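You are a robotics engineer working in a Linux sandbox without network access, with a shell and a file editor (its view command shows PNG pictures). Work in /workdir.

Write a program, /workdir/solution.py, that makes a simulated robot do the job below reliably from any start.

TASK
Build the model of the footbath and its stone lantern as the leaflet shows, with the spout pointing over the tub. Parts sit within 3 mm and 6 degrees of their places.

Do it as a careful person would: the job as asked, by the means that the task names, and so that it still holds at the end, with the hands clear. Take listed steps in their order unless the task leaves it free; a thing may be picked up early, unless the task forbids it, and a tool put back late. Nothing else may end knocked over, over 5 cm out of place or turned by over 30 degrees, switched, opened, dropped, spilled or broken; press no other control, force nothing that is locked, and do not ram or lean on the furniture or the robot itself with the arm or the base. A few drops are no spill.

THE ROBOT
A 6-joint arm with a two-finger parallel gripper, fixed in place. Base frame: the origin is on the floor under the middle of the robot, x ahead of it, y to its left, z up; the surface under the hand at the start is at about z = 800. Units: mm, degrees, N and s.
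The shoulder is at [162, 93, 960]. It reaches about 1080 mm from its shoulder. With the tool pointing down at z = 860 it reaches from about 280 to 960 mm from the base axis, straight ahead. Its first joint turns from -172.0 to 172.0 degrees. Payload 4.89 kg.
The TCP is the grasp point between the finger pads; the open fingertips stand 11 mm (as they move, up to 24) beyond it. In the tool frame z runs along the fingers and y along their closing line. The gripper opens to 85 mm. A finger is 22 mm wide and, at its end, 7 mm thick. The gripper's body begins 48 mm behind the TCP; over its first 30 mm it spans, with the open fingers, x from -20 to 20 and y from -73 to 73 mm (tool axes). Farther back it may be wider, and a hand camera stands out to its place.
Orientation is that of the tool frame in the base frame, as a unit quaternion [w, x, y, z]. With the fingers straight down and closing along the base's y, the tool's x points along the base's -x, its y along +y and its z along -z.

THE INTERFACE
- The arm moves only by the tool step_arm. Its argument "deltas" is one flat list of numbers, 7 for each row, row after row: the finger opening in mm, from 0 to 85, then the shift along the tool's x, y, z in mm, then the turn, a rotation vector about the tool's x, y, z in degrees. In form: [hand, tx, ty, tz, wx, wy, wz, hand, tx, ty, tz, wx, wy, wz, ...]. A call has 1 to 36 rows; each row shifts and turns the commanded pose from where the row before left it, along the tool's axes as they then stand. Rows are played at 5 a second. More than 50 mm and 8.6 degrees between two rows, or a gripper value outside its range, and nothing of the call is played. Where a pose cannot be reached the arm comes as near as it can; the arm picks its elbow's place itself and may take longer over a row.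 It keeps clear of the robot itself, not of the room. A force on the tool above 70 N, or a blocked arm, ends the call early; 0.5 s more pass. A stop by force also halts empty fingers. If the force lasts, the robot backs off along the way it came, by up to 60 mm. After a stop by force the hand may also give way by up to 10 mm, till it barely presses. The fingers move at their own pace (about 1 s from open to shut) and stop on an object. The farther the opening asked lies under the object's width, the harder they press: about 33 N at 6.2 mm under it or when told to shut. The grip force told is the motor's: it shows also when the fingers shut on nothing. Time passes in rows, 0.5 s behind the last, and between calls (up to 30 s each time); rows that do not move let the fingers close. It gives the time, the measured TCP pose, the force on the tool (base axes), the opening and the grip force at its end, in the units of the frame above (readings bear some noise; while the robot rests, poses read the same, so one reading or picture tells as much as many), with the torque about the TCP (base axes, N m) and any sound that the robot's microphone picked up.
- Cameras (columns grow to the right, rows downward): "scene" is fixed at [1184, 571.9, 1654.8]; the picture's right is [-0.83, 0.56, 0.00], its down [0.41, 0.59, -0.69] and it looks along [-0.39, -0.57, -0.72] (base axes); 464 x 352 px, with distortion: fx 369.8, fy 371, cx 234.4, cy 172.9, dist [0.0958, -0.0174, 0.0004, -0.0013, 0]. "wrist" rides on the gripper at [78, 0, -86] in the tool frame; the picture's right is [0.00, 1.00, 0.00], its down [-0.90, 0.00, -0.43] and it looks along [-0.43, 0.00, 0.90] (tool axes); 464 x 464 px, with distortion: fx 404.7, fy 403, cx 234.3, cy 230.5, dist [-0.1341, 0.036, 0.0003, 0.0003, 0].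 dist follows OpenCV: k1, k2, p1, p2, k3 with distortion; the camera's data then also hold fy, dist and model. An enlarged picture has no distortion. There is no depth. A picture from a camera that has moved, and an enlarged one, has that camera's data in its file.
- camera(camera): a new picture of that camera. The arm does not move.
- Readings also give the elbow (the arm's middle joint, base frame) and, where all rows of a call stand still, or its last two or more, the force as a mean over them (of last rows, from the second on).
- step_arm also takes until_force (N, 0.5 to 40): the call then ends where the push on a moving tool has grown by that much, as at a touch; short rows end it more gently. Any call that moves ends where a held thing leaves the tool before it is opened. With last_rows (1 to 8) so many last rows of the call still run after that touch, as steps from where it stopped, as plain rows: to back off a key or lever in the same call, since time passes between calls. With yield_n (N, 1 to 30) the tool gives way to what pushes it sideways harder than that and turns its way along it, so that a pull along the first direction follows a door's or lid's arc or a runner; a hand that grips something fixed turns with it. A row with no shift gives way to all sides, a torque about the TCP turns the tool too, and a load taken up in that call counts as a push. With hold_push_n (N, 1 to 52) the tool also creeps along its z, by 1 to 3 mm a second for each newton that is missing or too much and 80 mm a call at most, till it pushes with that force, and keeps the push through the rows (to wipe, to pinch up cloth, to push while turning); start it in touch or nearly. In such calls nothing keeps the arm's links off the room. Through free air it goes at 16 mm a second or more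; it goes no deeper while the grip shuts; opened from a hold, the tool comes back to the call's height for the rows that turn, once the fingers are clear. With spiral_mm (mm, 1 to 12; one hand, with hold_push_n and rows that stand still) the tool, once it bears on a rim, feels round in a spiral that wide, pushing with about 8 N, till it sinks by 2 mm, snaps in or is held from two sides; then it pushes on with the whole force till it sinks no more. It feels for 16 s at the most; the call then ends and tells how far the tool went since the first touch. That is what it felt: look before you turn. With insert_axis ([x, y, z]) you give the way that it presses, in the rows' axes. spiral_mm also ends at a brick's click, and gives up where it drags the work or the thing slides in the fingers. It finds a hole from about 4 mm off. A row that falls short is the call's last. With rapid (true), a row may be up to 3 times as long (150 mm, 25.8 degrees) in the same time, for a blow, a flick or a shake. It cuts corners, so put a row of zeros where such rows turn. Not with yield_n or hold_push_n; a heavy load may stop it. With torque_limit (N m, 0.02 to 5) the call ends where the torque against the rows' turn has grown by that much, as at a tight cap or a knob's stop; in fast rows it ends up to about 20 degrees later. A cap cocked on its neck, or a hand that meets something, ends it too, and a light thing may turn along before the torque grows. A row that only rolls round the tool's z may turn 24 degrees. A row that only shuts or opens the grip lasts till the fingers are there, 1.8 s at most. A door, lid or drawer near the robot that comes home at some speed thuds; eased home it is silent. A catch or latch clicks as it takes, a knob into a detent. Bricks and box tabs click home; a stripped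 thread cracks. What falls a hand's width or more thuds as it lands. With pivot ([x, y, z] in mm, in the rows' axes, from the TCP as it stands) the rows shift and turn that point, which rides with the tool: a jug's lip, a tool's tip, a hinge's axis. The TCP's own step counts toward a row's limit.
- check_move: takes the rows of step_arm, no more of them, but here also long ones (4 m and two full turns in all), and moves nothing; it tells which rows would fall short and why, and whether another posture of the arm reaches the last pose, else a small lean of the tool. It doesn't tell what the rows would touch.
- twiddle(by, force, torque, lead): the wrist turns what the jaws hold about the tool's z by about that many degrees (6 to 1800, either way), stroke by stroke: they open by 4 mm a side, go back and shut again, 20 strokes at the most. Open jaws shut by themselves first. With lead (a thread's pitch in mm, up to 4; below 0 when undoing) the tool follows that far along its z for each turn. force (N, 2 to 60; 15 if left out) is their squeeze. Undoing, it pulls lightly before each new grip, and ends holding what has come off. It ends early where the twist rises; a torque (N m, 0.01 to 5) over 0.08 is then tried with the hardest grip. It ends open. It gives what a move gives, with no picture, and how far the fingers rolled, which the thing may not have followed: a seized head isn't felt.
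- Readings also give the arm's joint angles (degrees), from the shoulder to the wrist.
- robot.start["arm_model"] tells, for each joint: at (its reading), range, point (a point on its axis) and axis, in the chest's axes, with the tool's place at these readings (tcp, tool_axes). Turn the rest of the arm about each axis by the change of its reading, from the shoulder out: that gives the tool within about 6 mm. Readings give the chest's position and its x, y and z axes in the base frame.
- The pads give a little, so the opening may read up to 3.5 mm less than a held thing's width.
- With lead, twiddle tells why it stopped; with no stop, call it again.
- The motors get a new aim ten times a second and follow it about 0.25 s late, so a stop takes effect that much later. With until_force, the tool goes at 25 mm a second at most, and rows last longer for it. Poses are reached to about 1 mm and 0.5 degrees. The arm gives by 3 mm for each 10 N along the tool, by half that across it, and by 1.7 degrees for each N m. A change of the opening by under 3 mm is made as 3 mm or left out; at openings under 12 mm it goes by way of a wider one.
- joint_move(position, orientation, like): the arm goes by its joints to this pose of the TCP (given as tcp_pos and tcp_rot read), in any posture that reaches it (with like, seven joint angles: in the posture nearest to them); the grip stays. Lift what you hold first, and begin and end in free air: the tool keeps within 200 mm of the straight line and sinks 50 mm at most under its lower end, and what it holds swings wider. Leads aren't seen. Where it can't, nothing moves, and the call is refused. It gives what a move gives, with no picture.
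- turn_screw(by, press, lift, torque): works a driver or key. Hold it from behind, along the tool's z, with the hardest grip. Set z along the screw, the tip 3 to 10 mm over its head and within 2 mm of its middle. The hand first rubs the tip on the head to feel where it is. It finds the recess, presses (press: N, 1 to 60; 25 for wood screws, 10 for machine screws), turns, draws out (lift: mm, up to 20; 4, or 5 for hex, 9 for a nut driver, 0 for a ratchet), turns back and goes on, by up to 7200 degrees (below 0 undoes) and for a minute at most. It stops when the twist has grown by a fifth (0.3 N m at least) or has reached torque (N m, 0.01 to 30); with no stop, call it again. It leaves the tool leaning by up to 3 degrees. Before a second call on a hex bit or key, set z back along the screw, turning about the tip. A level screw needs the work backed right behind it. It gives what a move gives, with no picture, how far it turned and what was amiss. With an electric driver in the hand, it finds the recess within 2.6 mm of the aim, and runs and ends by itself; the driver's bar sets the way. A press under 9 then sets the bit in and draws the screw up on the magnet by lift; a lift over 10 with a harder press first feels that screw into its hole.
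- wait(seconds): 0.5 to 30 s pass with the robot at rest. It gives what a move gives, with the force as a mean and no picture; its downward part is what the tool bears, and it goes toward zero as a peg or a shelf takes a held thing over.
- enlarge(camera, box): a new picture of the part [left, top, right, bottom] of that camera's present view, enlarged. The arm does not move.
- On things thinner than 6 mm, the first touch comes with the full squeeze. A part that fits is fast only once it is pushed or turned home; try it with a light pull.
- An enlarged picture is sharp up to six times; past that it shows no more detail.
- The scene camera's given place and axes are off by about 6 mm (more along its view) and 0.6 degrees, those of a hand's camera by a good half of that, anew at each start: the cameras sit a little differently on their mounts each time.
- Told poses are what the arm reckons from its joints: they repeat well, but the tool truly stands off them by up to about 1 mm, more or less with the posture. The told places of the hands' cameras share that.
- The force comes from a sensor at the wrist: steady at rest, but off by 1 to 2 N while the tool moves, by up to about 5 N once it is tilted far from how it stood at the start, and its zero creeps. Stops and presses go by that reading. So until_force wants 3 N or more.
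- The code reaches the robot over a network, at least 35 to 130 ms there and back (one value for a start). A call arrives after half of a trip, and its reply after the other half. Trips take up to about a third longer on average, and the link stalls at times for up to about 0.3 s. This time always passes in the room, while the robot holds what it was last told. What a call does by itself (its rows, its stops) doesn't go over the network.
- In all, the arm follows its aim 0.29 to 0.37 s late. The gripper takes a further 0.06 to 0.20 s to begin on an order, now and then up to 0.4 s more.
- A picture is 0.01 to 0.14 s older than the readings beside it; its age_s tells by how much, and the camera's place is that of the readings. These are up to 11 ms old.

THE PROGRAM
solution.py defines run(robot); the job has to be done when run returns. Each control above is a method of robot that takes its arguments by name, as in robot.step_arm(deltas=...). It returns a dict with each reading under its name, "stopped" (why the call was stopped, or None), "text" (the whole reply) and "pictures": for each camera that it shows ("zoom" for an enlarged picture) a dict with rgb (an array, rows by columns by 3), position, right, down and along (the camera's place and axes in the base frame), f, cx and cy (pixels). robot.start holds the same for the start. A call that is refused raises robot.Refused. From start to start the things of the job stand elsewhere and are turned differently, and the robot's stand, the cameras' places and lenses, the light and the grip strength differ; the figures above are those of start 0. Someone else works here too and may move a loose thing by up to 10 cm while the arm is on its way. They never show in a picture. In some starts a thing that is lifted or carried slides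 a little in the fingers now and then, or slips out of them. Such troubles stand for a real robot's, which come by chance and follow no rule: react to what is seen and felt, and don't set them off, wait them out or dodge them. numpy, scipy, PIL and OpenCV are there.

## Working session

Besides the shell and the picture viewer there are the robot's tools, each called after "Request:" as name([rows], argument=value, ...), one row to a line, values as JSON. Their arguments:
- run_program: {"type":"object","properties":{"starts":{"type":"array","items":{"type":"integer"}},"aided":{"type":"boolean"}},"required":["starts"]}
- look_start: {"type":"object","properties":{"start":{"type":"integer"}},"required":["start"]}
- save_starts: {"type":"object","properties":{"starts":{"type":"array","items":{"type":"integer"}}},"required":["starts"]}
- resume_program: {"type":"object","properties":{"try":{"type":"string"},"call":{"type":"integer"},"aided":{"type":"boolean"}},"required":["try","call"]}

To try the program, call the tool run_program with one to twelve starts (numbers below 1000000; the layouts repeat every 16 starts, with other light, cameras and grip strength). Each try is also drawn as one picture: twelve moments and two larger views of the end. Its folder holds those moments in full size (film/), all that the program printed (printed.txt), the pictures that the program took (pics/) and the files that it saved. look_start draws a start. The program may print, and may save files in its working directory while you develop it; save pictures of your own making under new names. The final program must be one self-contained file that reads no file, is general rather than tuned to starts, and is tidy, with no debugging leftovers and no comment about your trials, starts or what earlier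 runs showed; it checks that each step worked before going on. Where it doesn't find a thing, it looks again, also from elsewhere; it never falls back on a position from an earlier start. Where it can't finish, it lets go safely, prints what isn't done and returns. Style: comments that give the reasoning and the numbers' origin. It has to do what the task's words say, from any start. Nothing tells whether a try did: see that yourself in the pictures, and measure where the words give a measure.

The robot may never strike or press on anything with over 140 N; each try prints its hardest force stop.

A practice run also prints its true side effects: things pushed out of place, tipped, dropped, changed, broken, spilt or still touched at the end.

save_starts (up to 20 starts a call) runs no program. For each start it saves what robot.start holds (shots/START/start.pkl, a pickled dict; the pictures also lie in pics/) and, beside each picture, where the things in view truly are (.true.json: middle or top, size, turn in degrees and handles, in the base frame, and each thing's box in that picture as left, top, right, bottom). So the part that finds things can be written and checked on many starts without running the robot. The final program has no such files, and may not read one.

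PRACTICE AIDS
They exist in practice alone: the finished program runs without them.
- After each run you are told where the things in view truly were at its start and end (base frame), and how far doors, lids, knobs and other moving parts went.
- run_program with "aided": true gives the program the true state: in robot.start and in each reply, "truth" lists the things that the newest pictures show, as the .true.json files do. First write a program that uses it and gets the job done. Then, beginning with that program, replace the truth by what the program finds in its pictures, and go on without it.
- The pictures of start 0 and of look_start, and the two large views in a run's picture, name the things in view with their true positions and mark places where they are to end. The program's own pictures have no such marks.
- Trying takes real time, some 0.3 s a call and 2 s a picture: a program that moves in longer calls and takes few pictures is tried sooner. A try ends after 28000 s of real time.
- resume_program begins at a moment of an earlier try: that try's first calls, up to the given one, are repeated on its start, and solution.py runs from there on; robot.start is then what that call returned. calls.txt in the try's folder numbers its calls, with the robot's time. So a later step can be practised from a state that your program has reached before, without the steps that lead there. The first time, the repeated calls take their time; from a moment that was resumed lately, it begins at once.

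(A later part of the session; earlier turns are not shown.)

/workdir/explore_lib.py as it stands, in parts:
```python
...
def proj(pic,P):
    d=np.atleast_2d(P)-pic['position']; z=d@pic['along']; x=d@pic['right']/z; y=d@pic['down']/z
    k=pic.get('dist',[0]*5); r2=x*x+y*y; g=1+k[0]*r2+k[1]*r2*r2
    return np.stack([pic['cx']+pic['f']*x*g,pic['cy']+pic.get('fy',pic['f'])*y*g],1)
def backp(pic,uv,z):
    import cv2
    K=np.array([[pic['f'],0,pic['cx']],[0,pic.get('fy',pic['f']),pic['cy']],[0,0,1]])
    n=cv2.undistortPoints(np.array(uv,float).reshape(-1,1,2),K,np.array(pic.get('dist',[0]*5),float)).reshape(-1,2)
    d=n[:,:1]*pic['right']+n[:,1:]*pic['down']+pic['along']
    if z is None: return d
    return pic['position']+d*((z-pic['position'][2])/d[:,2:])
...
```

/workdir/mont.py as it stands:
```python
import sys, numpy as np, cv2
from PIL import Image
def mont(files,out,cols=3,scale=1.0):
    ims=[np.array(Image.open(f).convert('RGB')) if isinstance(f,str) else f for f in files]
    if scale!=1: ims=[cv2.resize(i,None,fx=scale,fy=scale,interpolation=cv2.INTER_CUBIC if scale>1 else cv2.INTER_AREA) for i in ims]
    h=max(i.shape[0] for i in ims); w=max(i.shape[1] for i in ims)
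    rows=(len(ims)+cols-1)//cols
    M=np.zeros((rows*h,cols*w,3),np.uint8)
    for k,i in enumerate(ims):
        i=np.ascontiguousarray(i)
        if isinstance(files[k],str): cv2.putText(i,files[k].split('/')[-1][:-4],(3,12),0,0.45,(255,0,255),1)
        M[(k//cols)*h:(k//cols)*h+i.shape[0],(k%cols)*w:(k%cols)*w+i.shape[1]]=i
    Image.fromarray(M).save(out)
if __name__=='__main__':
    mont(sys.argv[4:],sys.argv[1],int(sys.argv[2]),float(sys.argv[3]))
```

View /workdir/view/b.png

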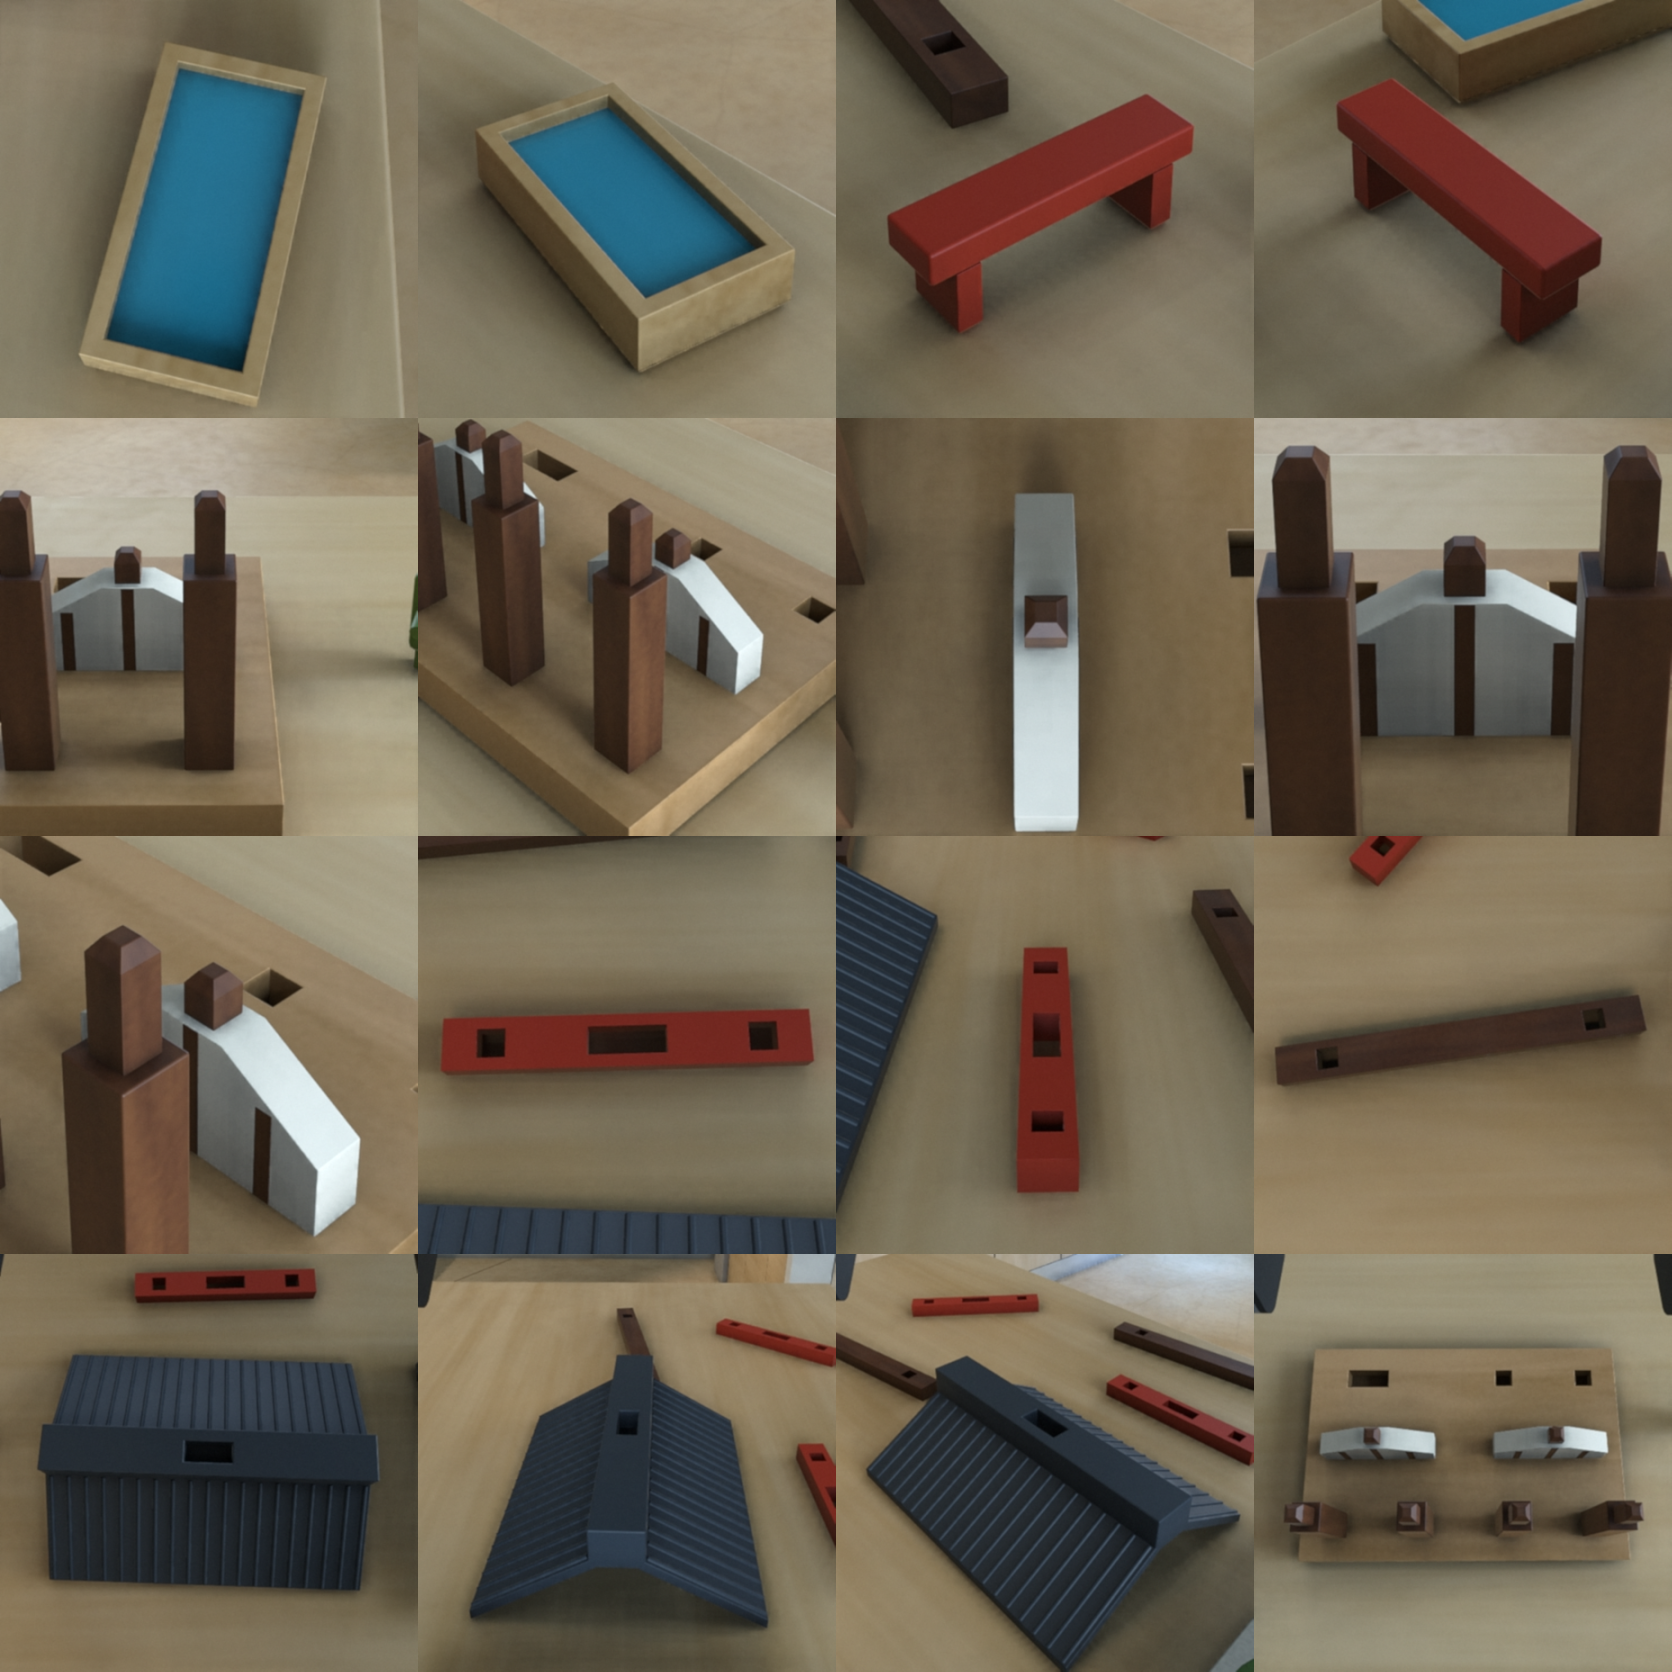

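```bash
cd /workdir; mkdir -p src; cat > src/a_head.py <<'EOF'
"""Builds the footbath model and its stone lantern in the leaflet's order."""
import itertools

import cv2
import numpy as np
from scipy import ndimage
from scipy.spatial import ConvexHull, cKDTree
from scipy.spatial.transform import Rotation

# ------------------------------------------------------------------ poses
# A pose is a 4 x 4 matrix. Lengths are in mm, angles in degrees.

X, Y, Z = np.eye(3)


def unit(v):
    v = np.asarray(v, float)
    return v / np.maximum(np.linalg.norm(v, axis=-1, keepdims=True), 1e-9)


def shift(x=0.0, y=0.0, z=0.0):
    pose = np.eye(4)
    pose[:3, 3] = x, y, z
    return pose


def turn(x=0.0, y=0.0, z=0.0):
    """The turn by this rotation vector."""
    pose = np.eye(4)
    pose[:3, :3] = cv2.Rodrigues(np.radians([x, y, z]))[0]
    return pose


def inverse(pose):
    out = np.eye(4)
    out[:3, :3] = pose[:3, :3].T
    out[:3, 3] = -pose[:3, 3] @ pose[:3, :3]
    return out


def carry(pose, points):
    return np.asarray(points, float) @ pose[:3, :3].T + pose[:3, 3]


def rotvec(pose):
    return Rotation.from_matrix(pose[:3, :3]).as_rotvec(degrees=True)


def heading(v):
    return float(np.degrees(np.arctan2(v[1], v[0])))


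def angle(a, b):
    return float(np.degrees(np.arccos(np.clip(unit(a) @ unit(b), -1, 1))))


def norm(v):
    return float(np.linalg.norm(v))


def nudge(step):
    """Six numbers (shift, then turn) as a pose."""
    return shift(*step[:3]) @ turn(*step[3:])
EOF
cat > src/b_shape.py <<'EOF'


# ----------------------------------------------------------------- shapes

def rect(z, length, width, x=0.0, y=0.0):
    return [(x + a * length / 2, y + b * width / 2, z)
            for a, b in ((-1, -1), (1, -1), (1, 1), (-1, 1))]


def circle(centre, u, v, count=12):
    a = np.linspace(0, 2 * np.pi, count, endpoint=False)[:, None]
    return centre + np.cos(a) * np.asarray(u) + np.sin(a) * np.asarray(v)


class Solid:
    """A convex body skinned over rings of corners. Its edges are rounded by
    `bevel`; on a `smooth` one they show only as its outline."""

    def __init__(self, paint, rings, bevel=0.0, smooth=False):
        rings = np.array(rings, float)
        levels, n = rings.shape[:2]
        self.paint, self.bevel, self.smooth = paint, bevel, smooth
        self.corners = rings.reshape(-1, 3)
        loops = [list(range(n)), list(range((levels - 1) * n, levels * n))]
        loops += [[k * n + i, k * n + (i + 1) % n, (k + 1) * n + (i + 1) % n, (k + 1) * n + i]
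                  for k in range(levels - 1) for i in range(n)]
        self.faces, sides = [], {}
        for loop in loops:
            face = self.corners[loop]
            normal = unit(np.cross(face, np.roll(face, -1, 0)).sum(0))
            normal *= np.sign(normal @ (face[0] - self.corners.mean(0)))
            self.faces.append((face, normal))
            for pair in zip(loop, loop[1:] + loop[:1]):
                sides.setdefault(tuple(sorted(pair)), []).append(normal)
        self.edges = [(self.corners[i], self.corners[j], *two) for (i, j), two in sides.items()]
        self.normals = np.array([normal for _, normal in self.faces])
        self.offsets = np.array([normal @ face[0] for face, normal in self.faces])

    def outside(self, points):
        """About how far the points lie outside (below 0: inside)."""
        return (points @ self.normals.T - self.offsets).max(1)

    def hides(self, points, eye, grow):
        """Whether the solid, grown by so much, cuts each point's line of sight."""
        depth = points @ self.normals.T - self.offsets - grow
        slope = (eye - points) @ self.normals.T
        slope[np.abs(slope) < 1e-9] = 1e-9
        cut = -depth / slope
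        enter = np.where(slope < 0, cut, 0).max(1, initial=0)
        return enter < np.where(slope > 0, cut, 1).min(1, initial=1)


def block(paint, *levels, x=0.0, y=0.0, bevel=0.0):
    """An upright solid through rectangles, each given as (z, length, width)."""
    return Solid(paint, [rect(*level, x, y) for level in levels], bevel)


def prism(paint, outline, length, bevel=0.0):
    """An outline of (y, z) corners drawn out along x."""
    return Solid(paint, [[(x, y, z) for y, z in outline] for x in (-length / 2, length / 2)], bevel)
EOF
cat > measure.py <<'EOF'
import sys,pickle
exec(open('src/a_head.py').read()); exec(open('src/b_shape.py').read())
from scipy.optimize import least_squares
from mont import mont
from explore_lib import backp
PICS=pickle.load(open('runs/006_start18/pics.pkl','rb'))
def campose(p):
    T=np.eye(4); M=np.stack([p['right'],p['down'],p['along']],1); u,_,v=np.linalg.svd(M); T[:3,:3]=u@v; T[:3,3]=p['position']; return T
def edges_of(solids,marks):
    E=[(a,b,n1,n2,s.bevel,s.smooth) for s in solids for a,b,n1,n2 in s.edges]
    for poly,n in marks:
        poly=np.array(poly,float)
        E+=[(a,b,n,n,0,False) for a,b in zip(poly,np.roll(poly,-1,0))]
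    return [np.array(c) for c in zip(*E)]
def pts(E,idx,t,eye):
    a,b,n1,n2,rho,sm=[c[idx] for c in E]
    P=a+(b-a)*t[:,None]; T=unit(b-a); v=unit(eye-P)
    f1=(v*n1).sum(1); f2=(v*n2).sum(1); sil=f1*f2<0
    m=unit(np.cross(T,v)); m*=np.sign((m*(n1+n2)).sum(1))[:,None]
    m=np.where(sil[:,None],m,unit(n1+n2))
    Q=P+rho[:,None]*(m-(n1+n2)/(1+(n1*n2).sum(1))[:,None])
    vis=(np.maximum(f1,f2)>0.03)&(sil|(~sm&(np.minimum(f1,f2)>0.1)))
    return P,Q,T,vis,sil
def prj(p,M,Q):
    c=carry(M,Q); return c[:,:2]/c[:,2:]*p['f']+[p['cx']-.5,p['cy']-.5]
def fit(name,make,par,pose0,he=None,fixed=(),ranges=(14,10,6,4,3,2.5,2.5),tag=None,pics=None,viewerr=0.4):
    pics=pics or [p for p in PICS if p['tag'].split()[0]==(tag or name)]
    keys=[k for k in par if k not in fixed]; nk=len(keys)
    x=np.r_[[par[k] for k in keys],pose0,np.zeros(6) if he is None else he,np.zeros(3*len(pics))].astype(float); x0=x.copy()
    ims=[cv2.GaussianBlur(np.log(p['rgb'].astype(np.float32)+15),(0,0),1.0) for p in pics]
    def un(x):
        d=dict(par); d.update(zip(keys,x[:nk])); S,Mk=make(type('P',(),d)); T=shift(x[nk],x[nk+1],x[nk+2])@turn(z=x[nk+3])
        Ms=[inverse(shift(*x[nk+10+3*i:nk+13+3*i])@campose(p)@nudge(x[nk+4:nk+10]))@T for i,p in enumerate(pics)]
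        return S,edges_of(S,Mk),Ms
    for R in ranges:
        S,E,Ms=un(x); L=np.linalg.norm(E[1]-E[0],axis=1); sp=max(0.8,L.max()/90)
        n=np.maximum(1,(L/sp).astype(int)); idx=np.repeat(np.arange(len(L)),n); t=np.concatenate([(np.arange(k)+1)/(k+1) for k in n])
        C=[]; outs=[]
        for p,im,M in zip(pics,ims,Ms):
            eye=inverse(M)[:3,3]; P,Q,T,vis,sil=pts(E,idx,t,eye)
            for s in S: vis&=~s.hides(P,eye,-0.05)
            u=prj(p,M,Q); tg=unit(prj(p,M,Q+T*.1)-u); nr=tg[:,::-1]*[1,-1]
            vis&=(u>6).all(1)&(u<np.array(im.shape[1::-1])-7).all(1)
            i=np.where(vis)[0]; ss=np.arange(-R-1,R+1.01,.5)
            pr=sum(cv2.remap(im,(u[i,None]+ss[None,:,None]*nr[i,None]+k*tg[i,None]).astype(np.float32),None,cv2.INTER_CUBIC,borderMode=cv2.BORDER_REPLICATE) for k in (-3,-1.5,0,1.5,3))/5
            g=np.linalg.norm(pr[:,2:]-pr[:,:-2],axis=2); s2=ss[2:-2]
            pk=(g[:,1:-1]>=g[:,2:])&(g[:,1:-1]>g[:,:-2])&(g[:,1:-1]>0.02)
            sc=pk*np.sqrt(g[:,1:-1])*np.exp(-(s2/R)**2); j=sc.argmax(1); r=np.arange(len(i)); ok=sc.max(1)>0
            a,b,c=g[r,j],g[r,j+1],g[r,j+2]; off=s2[j]+.25*(a-c)/np.minimum(a-2*b+c,-1e-9)
            C.append((idx[i[ok]],t[i[ok]],(u[i]+off[:,None]*nr[i])[ok],nr[i][ok],np.minimum(1,b[ok]/0.08)))
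            o=cv2.resize(np.clip(p['rgb']*1.3,0,255).astype(np.uint8),None,fx=2,fy=2)
            for q,gd in zip(u[i],ok&(abs(off)<1)): cv2.circle(o,tuple(np.round(q*2+.5).astype(int)),2,(0,255,0) if gd else (255,0,255),-1)
            outs.append(o[::-1,::-1])
        def res(x):
            S,E,Ms=un(x); out=[]
            for p,M,(ii,tt,uu,nn,w) in zip(pics,Ms,C):
                Q=pts(E,ii,tt,inverse(M)[:3,3])[1]; e=((prj(p,M,Q)-uu)*nn).sum(1); c=R/4
                out.append(w*np.sign(e)*c*np.sqrt(np.log1p((e/c)**2)))
            out+=[(x-x0)[:nk]*.3,(x-x0)[nk+2:nk+3]*(2 if he is not None else 2),(x-x0)[nk+4:nk+10]*(np.array([1,1,1,8,8,8]) if he is None else 1e3),x[nk+10:]*4/viewerr]
            return np.concatenate(out)
        o=least_squares(res,x,max_nfev=6); x=o.x
    print(name,' '.join(f'{k}={v:.2f}' for k,v in zip(keys,x)),'| pose',x[nk:nk+4].round(2),'rms %.2f'%np.sqrt((o.fun**2).mean()))
    if he is None: print('he',x[nk+4:nk+10].round(3).tolist(),x[nk+10:].reshape(-1,3).round(2))
    return x,outs
EOF
python3 -c "
exec(open('measure.py').read())
p=PICS[0]; g=cv2.GaussianBlur(p['rgb'].mean(2),(0,0),1)
lab,n=ndimage.label(g<45)
c=np.array(ndimage.center_of_mass(g<45,lab,range(1,n+1)))[:,::-1]
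print(backp(p,c,814).round(1))
"
```

```text
[[ 581.4 -119.8  814. ]
 [ 582.1   -4.1  814. ]
 [ 589.7  -87.9  814. ]
 [ 589.7  -36.   814. ]
 [ 606.8  -97.3  814. ]
 [ 634.7  -96.7  814. ]
 [ 623.4 -112.1  814. ]
 [ 657.2  -88.4  814. ]
 [ 657.8  -36.6  814. ]
 [ 664.8 -120.4  814. ]
 [ 665.7   -5.   814. ]
 [ 668.3   48.8  814. ]
 [ 748.6 -175.3  814. ]
 [ 731.2  103.5  814. ]
 [ 735.2  -76.   814. ]]
```

```bash
cd /workdir; cat > m1.py <<'EOF'
exec(open('measure.py').read())
def base(p):
    S=[block('s',(0,p.L,p.W),(p.H,p.L,p.W),x=p.cx,bevel=p.bev)]
    M=[(rect(p.H,p.h,p.h,a*p.px,b*p.py),Z) for a in(-1,1) for b in (-1,1)]+[(rect(p.H,p.sl,p.sw,a*p.bx,b*p.by),Z) for a in(-1,1) for b in (-1,1)]
    M+=[(rect(p.H,p.tl,p.tw),Z),(rect(p.H,p.h,p.h,p.sx),Z),(rect(p.H,p.h,p.h,p.lx,p.ly),Z),(circle([p.mx,p.my,p.H+.2],X*p.ma,Y*p.mb,36),Z)]
    return S,M
x,o=fit('base',base,dict(L=226,W=142,H=14,cx=24,bev=.5,h=9,px=58,py=42,sl=7,sw=16,bx=26,by=34,tl=77,tw=41,sx=-50,lx=111,ly=-44,mx=111,my=25,ma=19,mb=33),[623.4,-62.3,800,89.6],ranges=(8,6,4,3,2.5,2,2))
mont(o[:6],'view/a.png',3,0.6)
EOF
time python3 m1.py
```

```text
base L=228.38 W=143.09 H=15.09 cx=21.88 bev=-0.12 h=8.63 px=57.57 py=41.73 sl=5.94 sw=15.93 bx=25.83 by=33.77 tl=75.82 tw=40.51 sx=-49.66 lx=111.28 ly=-43.77 mx=109.51 my=25.89 ma=19.43 mb=33.19 | pose [625.68 -62.14 801.19  89.94] rms 0.30
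he [0.032, -0.298, -0.007, -0.47, -0.047, -0.36] [[-0.32  0.14 -0.06]
 [-0.11  0.19 -0.1 ]
 [-0.15 -0.17 -0.05]
 [ 0.22 -0.06 -0.11]
 [-0.06  0.04  0.24]
 [ 0.25  0.02  0.23]
 [ 0.03  0.02  0.12]
 [ 0.07 -0.23 -0.22]
 [ 0.06  0.04 -0.1 ]]
real	0m10.359s
user	0m14.413s
sys	0m0.227s
```

View /workdir/view/a.png

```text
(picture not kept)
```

```bash
cd /workdir; ls . src; python3 - <<'EOF'
s=open('measure.py').read()
s=s.replace("np.log(p['rgb'].astype(np.float32)+15)","(p['rgb'].astype(np.float32)/100)**GAM/GAM")
s=s.replace("g=np.linalg.norm(pr[:,2:]-pr[:,:-2],axis=2);","g=np.linalg.norm((pr[:,2:]-pr[:,:-2])/(pr.mean(1,keepdims=True)*GAM+.15),axis=2);")
s=s.replace("def prj(p,M,Q):\n    c=carry(M,Q); return c[:,:2]/c[:,2:]*p['f']","GAM=1.0\ndef prj(p,M,Q):\n    c=carry(M,Q); return c[:,:2]/c[:,2:]*p['f']")
# hand-eye gets 2 more numbers: focal scale x, y (percent)
s=s.replace("np.zeros(6) if he is None","np.zeros(8) if he is None").replace("nk+10+3*i:nk+13+3*i","nk+12+3*i:nk+15+3*i")
s=s.replace("Ms=[inverse(shift","Ms=[np.diag([1+x[nk+10]/100,1+x[nk+11]/100,1,1])@inverse(shift")
s=s.replace("(x-x0)[nk+4:nk+10]*(np.array([1,1,1,8,8,8])","(x-x0)[nk+4:nk+12]*(np.array([.3,.3,.3,2,2,2,.3,.3])").replace("x[nk+10:]*4/viewerr","x[nk+12:]*1/viewerr")
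s=s.replace("x[nk+4:nk+10].round(3).tolist(),x[nk+10:].reshape(-1,3).round(2)","x[nk+4:nk+12].round(3).tolist(),x[nk+12:].reshape(-1,3).std(0).round(2)")
s=s.replace("least_squares(res,x,max_nfev=6)","least_squares(res,x,max_nfev=8,x_scale='jac')")
open('measure.py','w').write(s)
m=open('m1.py').read()
m=m.replace("x,o=fit(","for GAM in (1.0,2.2): x,o=fit(").replace("H=14","H=16")
open('m1.py','w').write(m)
EOF
time python3 m1.py
```

```text
.:
explore_lib.py
m1.py
measure.py
mont.py
pics
runs
shots
solution.py
src
start0
t1.py
view

src:
a_head.py
b_shape.py
base L=227.39 W=142.51 H=15.35 cx=21.87 bev=-0.38 h=9.17 px=57.44 py=41.65 sl=6.38 sw=16.36 bx=25.77 by=33.71 tl=75.84 tw=40.57 sx=-49.48 lx=110.98 ly=-43.71 mx=109.26 my=25.80 ma=19.51 mb=33.24 | pose [625.29 -62.09 800.6   89.99] rms 0.27
he [-0.028, -1.336, 0.16, -0.55, -0.01, -0.391, 0.187, 0.32] [0.75 0.33 0.36]
base L=228.07 W=143.28 H=0.20 cx=22.11 bev=0.20 h=9.71 px=57.70 py=41.81 sl=6.91 sw=16.89 bx=25.88 by=33.84 tl=76.46 tw=40.92 sx=-49.68 lx=111.49 ly=-43.79 mx=109.79 my=25.98 ma=19.76 mb=33.53 | pose [625.43 -62.19 808.64  89.91] rms 0.40
he [0.264, -6.214, 2.018, -0.629, -0.083, -0.346, 0.804, 1.123] [0.98 1.68 0.37]
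real	0m24.881s
user	0m36.036s
sys	0m0.402s
```

```bash
cd /workdir; sed -i "s/,x_scale='jac'//; s/np.array(\[.3,.3,.3,2,2,2,.3,.3\])/np.array([.3,.3,.3,2,2,2,100,100])/" measure.py
sed -i "s/for GAM in (1.0,2.2): x,o/x,o/; s/ranges=(8,6,4,3,2.5,2,2))/ranges=(8,6,4,3,2.5,2,2),fixed=('px','py'))/" m1.py
cat >> m1.py <<'EOF'
pickle.dump(x[20+4:20+12],open('he18.pkl','wb'))
EOF
export OMP_NUM_THREADS=1 OPENBLAS_NUM_THREADS=1; python3 m1.py
cat > m2.py <<'EOF'
exec(open('measure.py').read())
he=pickle.load(open('he18.pkl','rb'))
def side(y,x0,x1,z0,z1): return ([(x0,y,z0),(x1,y,z0),(x1,y,z1),(x0,y,z1)],Y*np.sign(y))
def rot4(m): return [(carry(turn(z=a),m[0]),turn(z=a)[:3,:3]@m[1]) for a in (0,90,180,270)]
J={}
J['long']=(lambda p:([block('b',(0,p.L,p.W),(p.H,p.L,p.W))],[(rect(p.H,p.hx,p.hy,a*p.px),Z) for a in(-1,1)]),dict(L=160,W=16,H=11,hx=9,hy=9,px=58),[639,415,800,98])
J['short']=(lambda p:([block('b',(0,p.L,p.W),(p.H,p.L,p.W))],[(rect(p.H,p.hx,p.hy,a*p.px),Z) for a in(-1,1)]+[(rect(p.H,p.sx,p.sy),Z)]),dict(L=114,W=16,H=11,hx=9,hy=9,px=42,sx=25,sy=9),[750,192,800,91])
J['tub']=(lambda p:([block('b',(0,p.L-p.c,p.W-p.c),(p.ch,p.L,p.W),(p.H,p.L,p.W))],[(rect(p.H,p.l,p.w),Z)]),dict(L=76,W=40,H=17,l=66,w=30,c=3,ch=2.5),[821,-160,800,77])
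J['bench']=(lambda p:([block('b',(p.h,p.L,p.W),(p.H,p.L,p.W),bevel=p.bev)]+[block('b',(0,p.l-p.c,p.w-p.c),(p.ch,p.l,p.w),(p.h,p.l,p.w),x=a*26) for a in(-1,1)],[]),dict(L=70,W=16,H=25,h=18,l=6,w=15.5,c=3,ch=2.5,bev=.6),[772,-80,800,-7])
J['post']=(lambda p:([block('b',(10,p.W,p.W),(p.h,p.W,p.W),bevel=p.bev),block('b',(p.h,p.t,p.t),(p.H-p.ch,p.t,p.t),(p.H,p.tt,p.tt))],[]),dict(W=14,h=72,H=93.5,t=8.3,tt=4.5,ch=3.5,bev=.6),[670,-460,807.6,90])
J['gable']=(lambda p:([block('b',(10,p.L,p.W),(p.h1,p.L,p.W),(p.h,p.l,p.W),bevel=p.bev),block('b',(p.h,p.t,p.t),(p.H-p.ch,p.t,p.t),(p.H,p.tt,p.tt))],[side(a*6.2,-p.sw,p.sw,10,p.h) for a in(-1,1)]+[side(a*6.2,b*p.sx-p.sw,b*p.sx+p.sw,10,p.sh) for a in(-1,1) for b in (-1,1)]),dict(L=65,W=12,h1=27,l=16,h=41,H=51,t=8.3,tt=4.5,ch=3.5,bev=.3,sw=2,sx=20,sh=31),[715,-435,807.8,90])
def spout(p):
    a=np.array([7,0,p.z0]); b=np.array([p.x1,0,p.z1]); d=unit(b-a); u=np.cross(d,Y)
    return [block('b',(0,p.tt,p.tt),(p.ch,p.t,p.t),(p.h,p.t,p.t)),block('b',(p.h,p.W,p.V),(p.H,p.W,p.V),bevel=p.bev),Solid('g',[circle(c,u*p.r,Y*p.r) for c in(a-2*d,b)],smooth=True)],[(circle(b,u*p.r,Y*p.r),d)]
J['spout']=(spout,dict(W=14,V=14,h=10,H=40,t=8.3,tt=5,ch=3,bev=1.5,z0=33,z1=27,x1=26,r=3),[726+9.06,-532.3-4.2,800,155])
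J['pillar']=(lambda p:([block('b',(0,p.bt,p.bt),(p.bch,p.b,p.b),(p.h0,p.b,p.b)),block('b',(p.h0,p.W,p.W),(p.h,p.W,p.W),bevel=p.bev),block('b',(p.h,p.t,p.t),(p.H-p.ch,p.t,p.t),(p.H,p.tt,p.tt))],[]),dict(bt=5,bch=3,b=8.3,h0=10,W=15,h=37,H=45,t=8.3,tt=5,ch=3,bev=1.2),None)
J['fire']=(lambda p:([block('b',(0,p.W,p.W),(p.h,p.W,p.W),bevel=p.bev),block('b',(p.h,p.t,p.t),(p.H-p.ch,p.t,p.t),(p.H,p.tt,p.tt))],rot4(side(p.W/2+.2,-p.a,p.a,p.z0,p.z1))),dict(W=21,h=19,H=26,t=7.5,tt=4.5,ch=3,bev=.8,a=5,z0=5,z1=15),None)
J['cap']=(lambda p:([block('b',(0,p.W,p.W),(p.h,p.W,p.W),(p.h2,p.t,p.t),bevel=p.bev),Solid('g',[circle(Z*(p.zc+z*p.r),X*r*p.r,Y*r*p.r) for z,r in((-.87,.5),(-.5,.87),(0,1),(.5,.87))]+[circle(Z*p.H,X*.5,Y*.5)],smooth=True)],[]),dict(W=34,h=8,h2=19,t=9,bev=.3,zc=23,r=4.5,H=30),None)
J['vent']=(lambda p:([block('b',(0,p.tl-3,p.tw-3),(3,p.tl,p.tw),(p.h0,p.tl,p.tw)),block('b',(p.h0,p.l,p.w),(p.h1,p.l,p.w)),prism('b',[(-p.W/2,p.h1),(p.W/2,p.h1),(p.W/2,p.h2),(0,p.H),(-p.W/2,p.h2)],p.L,p.bev)],[]),dict(tl=24,tw=8.3,h0=10,l=36,w=20,h1=22,h2=29,H=37,L=45,W=31,bev=.4),None)
J['roof']=(lambda p:([block('b',(p.h,p.L,p.W),(p.H,p.L,p.W))]+[prism('b',[(a*p.W/2,p.h),(a*p.E,0),(a*p.E,p.e),(a*p.W/2,p.h2)],p.l) for a in(-1,1)],[(rect(p.H,p.sx,p.sy),Z)]),dict(L=172,W=24,h=33,H=53,E=66,e=5,h2=38,l=168,sx=25,sy=9),[635,204,800,88])
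J['rack']=(lambda p:([block('b',(0,p.L,p.W),(p.H,p.L,p.W))],[(rect(p.H,p.h,p.h,p.x1,p.y),Z),(rect(p.H,p.h,p.h,p.x2,p.y),Z),(rect(p.H,p.s,p.h,p.x3,p.y),Z)]),dict(L=190,W=130,H=18,h=10,s=26,x1=-75,x2=-25,x3=60,y=-45),[715,-385,800,90])
def two(i,uv,z):
    p=dict(PICS[i]); T=campose(p)@nudge(he[:6]); p.update(position=T[:3,3],right=T[:3,0],down=T[:3,1],along=T[:3,2])
    a,b=backp(p,np.array(uv)/.85,800+z); return (a+b)/2,heading(b-a),norm(b-a)
init={}
for k,i,uv,z,d in (('vent',18,[(249,88),(115,350)],37,0),('cap',24,[(141,417-394),(223,731-394)],8,45),('fire',31,[(86,969-788),(315,1008-788)],19,45),('pillar',38,[(137,1470-1182),(222,1335-1182)],37,45)):
    c,h,L=two(i,uv,z); init[k]=[c[0],c[1],800,h+d]
O=[]
for k in sys.argv[2:]:
    f,par,pose=J[k]; x,o=fit(k,f,par,pose or init[k],he,ranges=(20,16,12,9,6,4,3,3) if k in init or k=='spout' else (10,8,6,4,3,2.5,2.5)); O+=[o[0],o[-3],o[-1]]
mont(O,f'view/{sys.argv[1]}.png',6,0.33)
EOF
python3 m2.py a long short tub bench post gable roof rack & python3 m2.py b spout pillar fire cap vent; wait
```

```text
base L=229.47 W=143.79 H=15.49 cx=22.07 bev=-0.39 h=9.25 sl=6.44 sw=16.51 bx=26.01 by=34.02 tl=76.54 tw=40.94 sx=-49.93 lx=112.00 ly=-44.10 mx=110.26 my=26.03 ma=19.69 mb=33.54 | pose [625.37 -62.32 800.6   89.99] rms 0.27
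he [-0.058, -0.599, -2.228, -0.505, -0.007, -0.398, -0.003, 0.003] [0.64 0.31 0.38]
spout W=11.24 V=12.05 h=16.01 H=40.63 t=9.39 tt=5.14 ch=2.60 bev=-8.87 z0=34.14 z1=29.18 x1=27.32 r=2.53 | pose [ 734.22 -536.93  800.32  154.22] rms 0.53
pillar bt=5.00 bch=1.53 b=12.22 h0=5.86 W=14.73 h=36.24 H=46.80 t=5.91 tt=5.28 ch=5.88 bev=6.39 | pose [ 610.72 -248.64  799.9   193.39] rms 0.59
fire W=20.75 h=17.45 H=24.57 t=7.14 tt=6.65 ch=2.05 bev=-3.98 a=5.46 z0=3.29 z1=11.84 | pose [ 541.72 -224.06  800.02  124.93] rms 0.75
cap W=34.67 h=7.76 h2=16.57 t=6.68 bev=-1.45 zc=22.26 r=4.36 H=30.00 | pose [ 531.1  -288.26  799.06   60.03] rms 0.57
vent tl=25.31 tw=8.41 h0=6.14 l=32.30 w=19.44 h1=19.08 h2=29.13 H=35.84 L=46.43 W=32.18 bev=3.75 | pose [ 533.71 -464.83  799.44  -27.08] rms 0.66
long L=157.70 W=15.46 H=10.84 hx=8.67 hy=8.39 px=57.30 | pose [640.16 411.93 799.59  97.01] rms 0.56
short L=117.02 W=15.60 H=10.73 hx=7.04 hy=8.35 px=41.36 sx=25.17 sy=8.15 | pose [750.45 192.59 800.13  90.48] rms 0.47
tub L=74.80 W=39.48 H=14.64 l=65.96 w=30.70 c=3.00 ch=-0.05 | pose [ 821.08 -159.88  799.89   76.35] rms 0.32
bench L=70.07 W=10.76 H=23.75 h=19.83 l=5.82 w=18.85 c=-0.43 ch=4.70 bev=-7.05 | pose [770.98 -80.44 800.94  -7.12] rms 0.53
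post W=13.92 h=70.66 H=92.96 t=7.84 tt=4.15 ch=3.71 bev=0.42 | pose [ 669.4  -461.02  807.65   89.37] rms 0.50
gable L=67.18 W=11.90 h1=25.11 l=13.91 h=41.05 H=49.80 t=7.93 tt=3.68 ch=3.08 bev=-1.35 sw=1.96 sx=20.83 sh=28.30 | pose [ 715.01 -435.43  808.12   89.53] rms 0.54
roof L=171.12 W=23.71 h=32.62 H=48.66 E=66.81 e=-0.23 h2=48.24 l=165.16 sx=24.68 sy=10.62 | pose [634.77 202.48 797.15  86.98] rms 0.58
rack L=190.12 W=129.53 H=15.51 h=10.38 s=24.97 x1=-75.01 x2=-25.16 x3=60.00 y=-44.85 | pose [ 714.64 -385.62  798.2    89.45] rms 0.66
```

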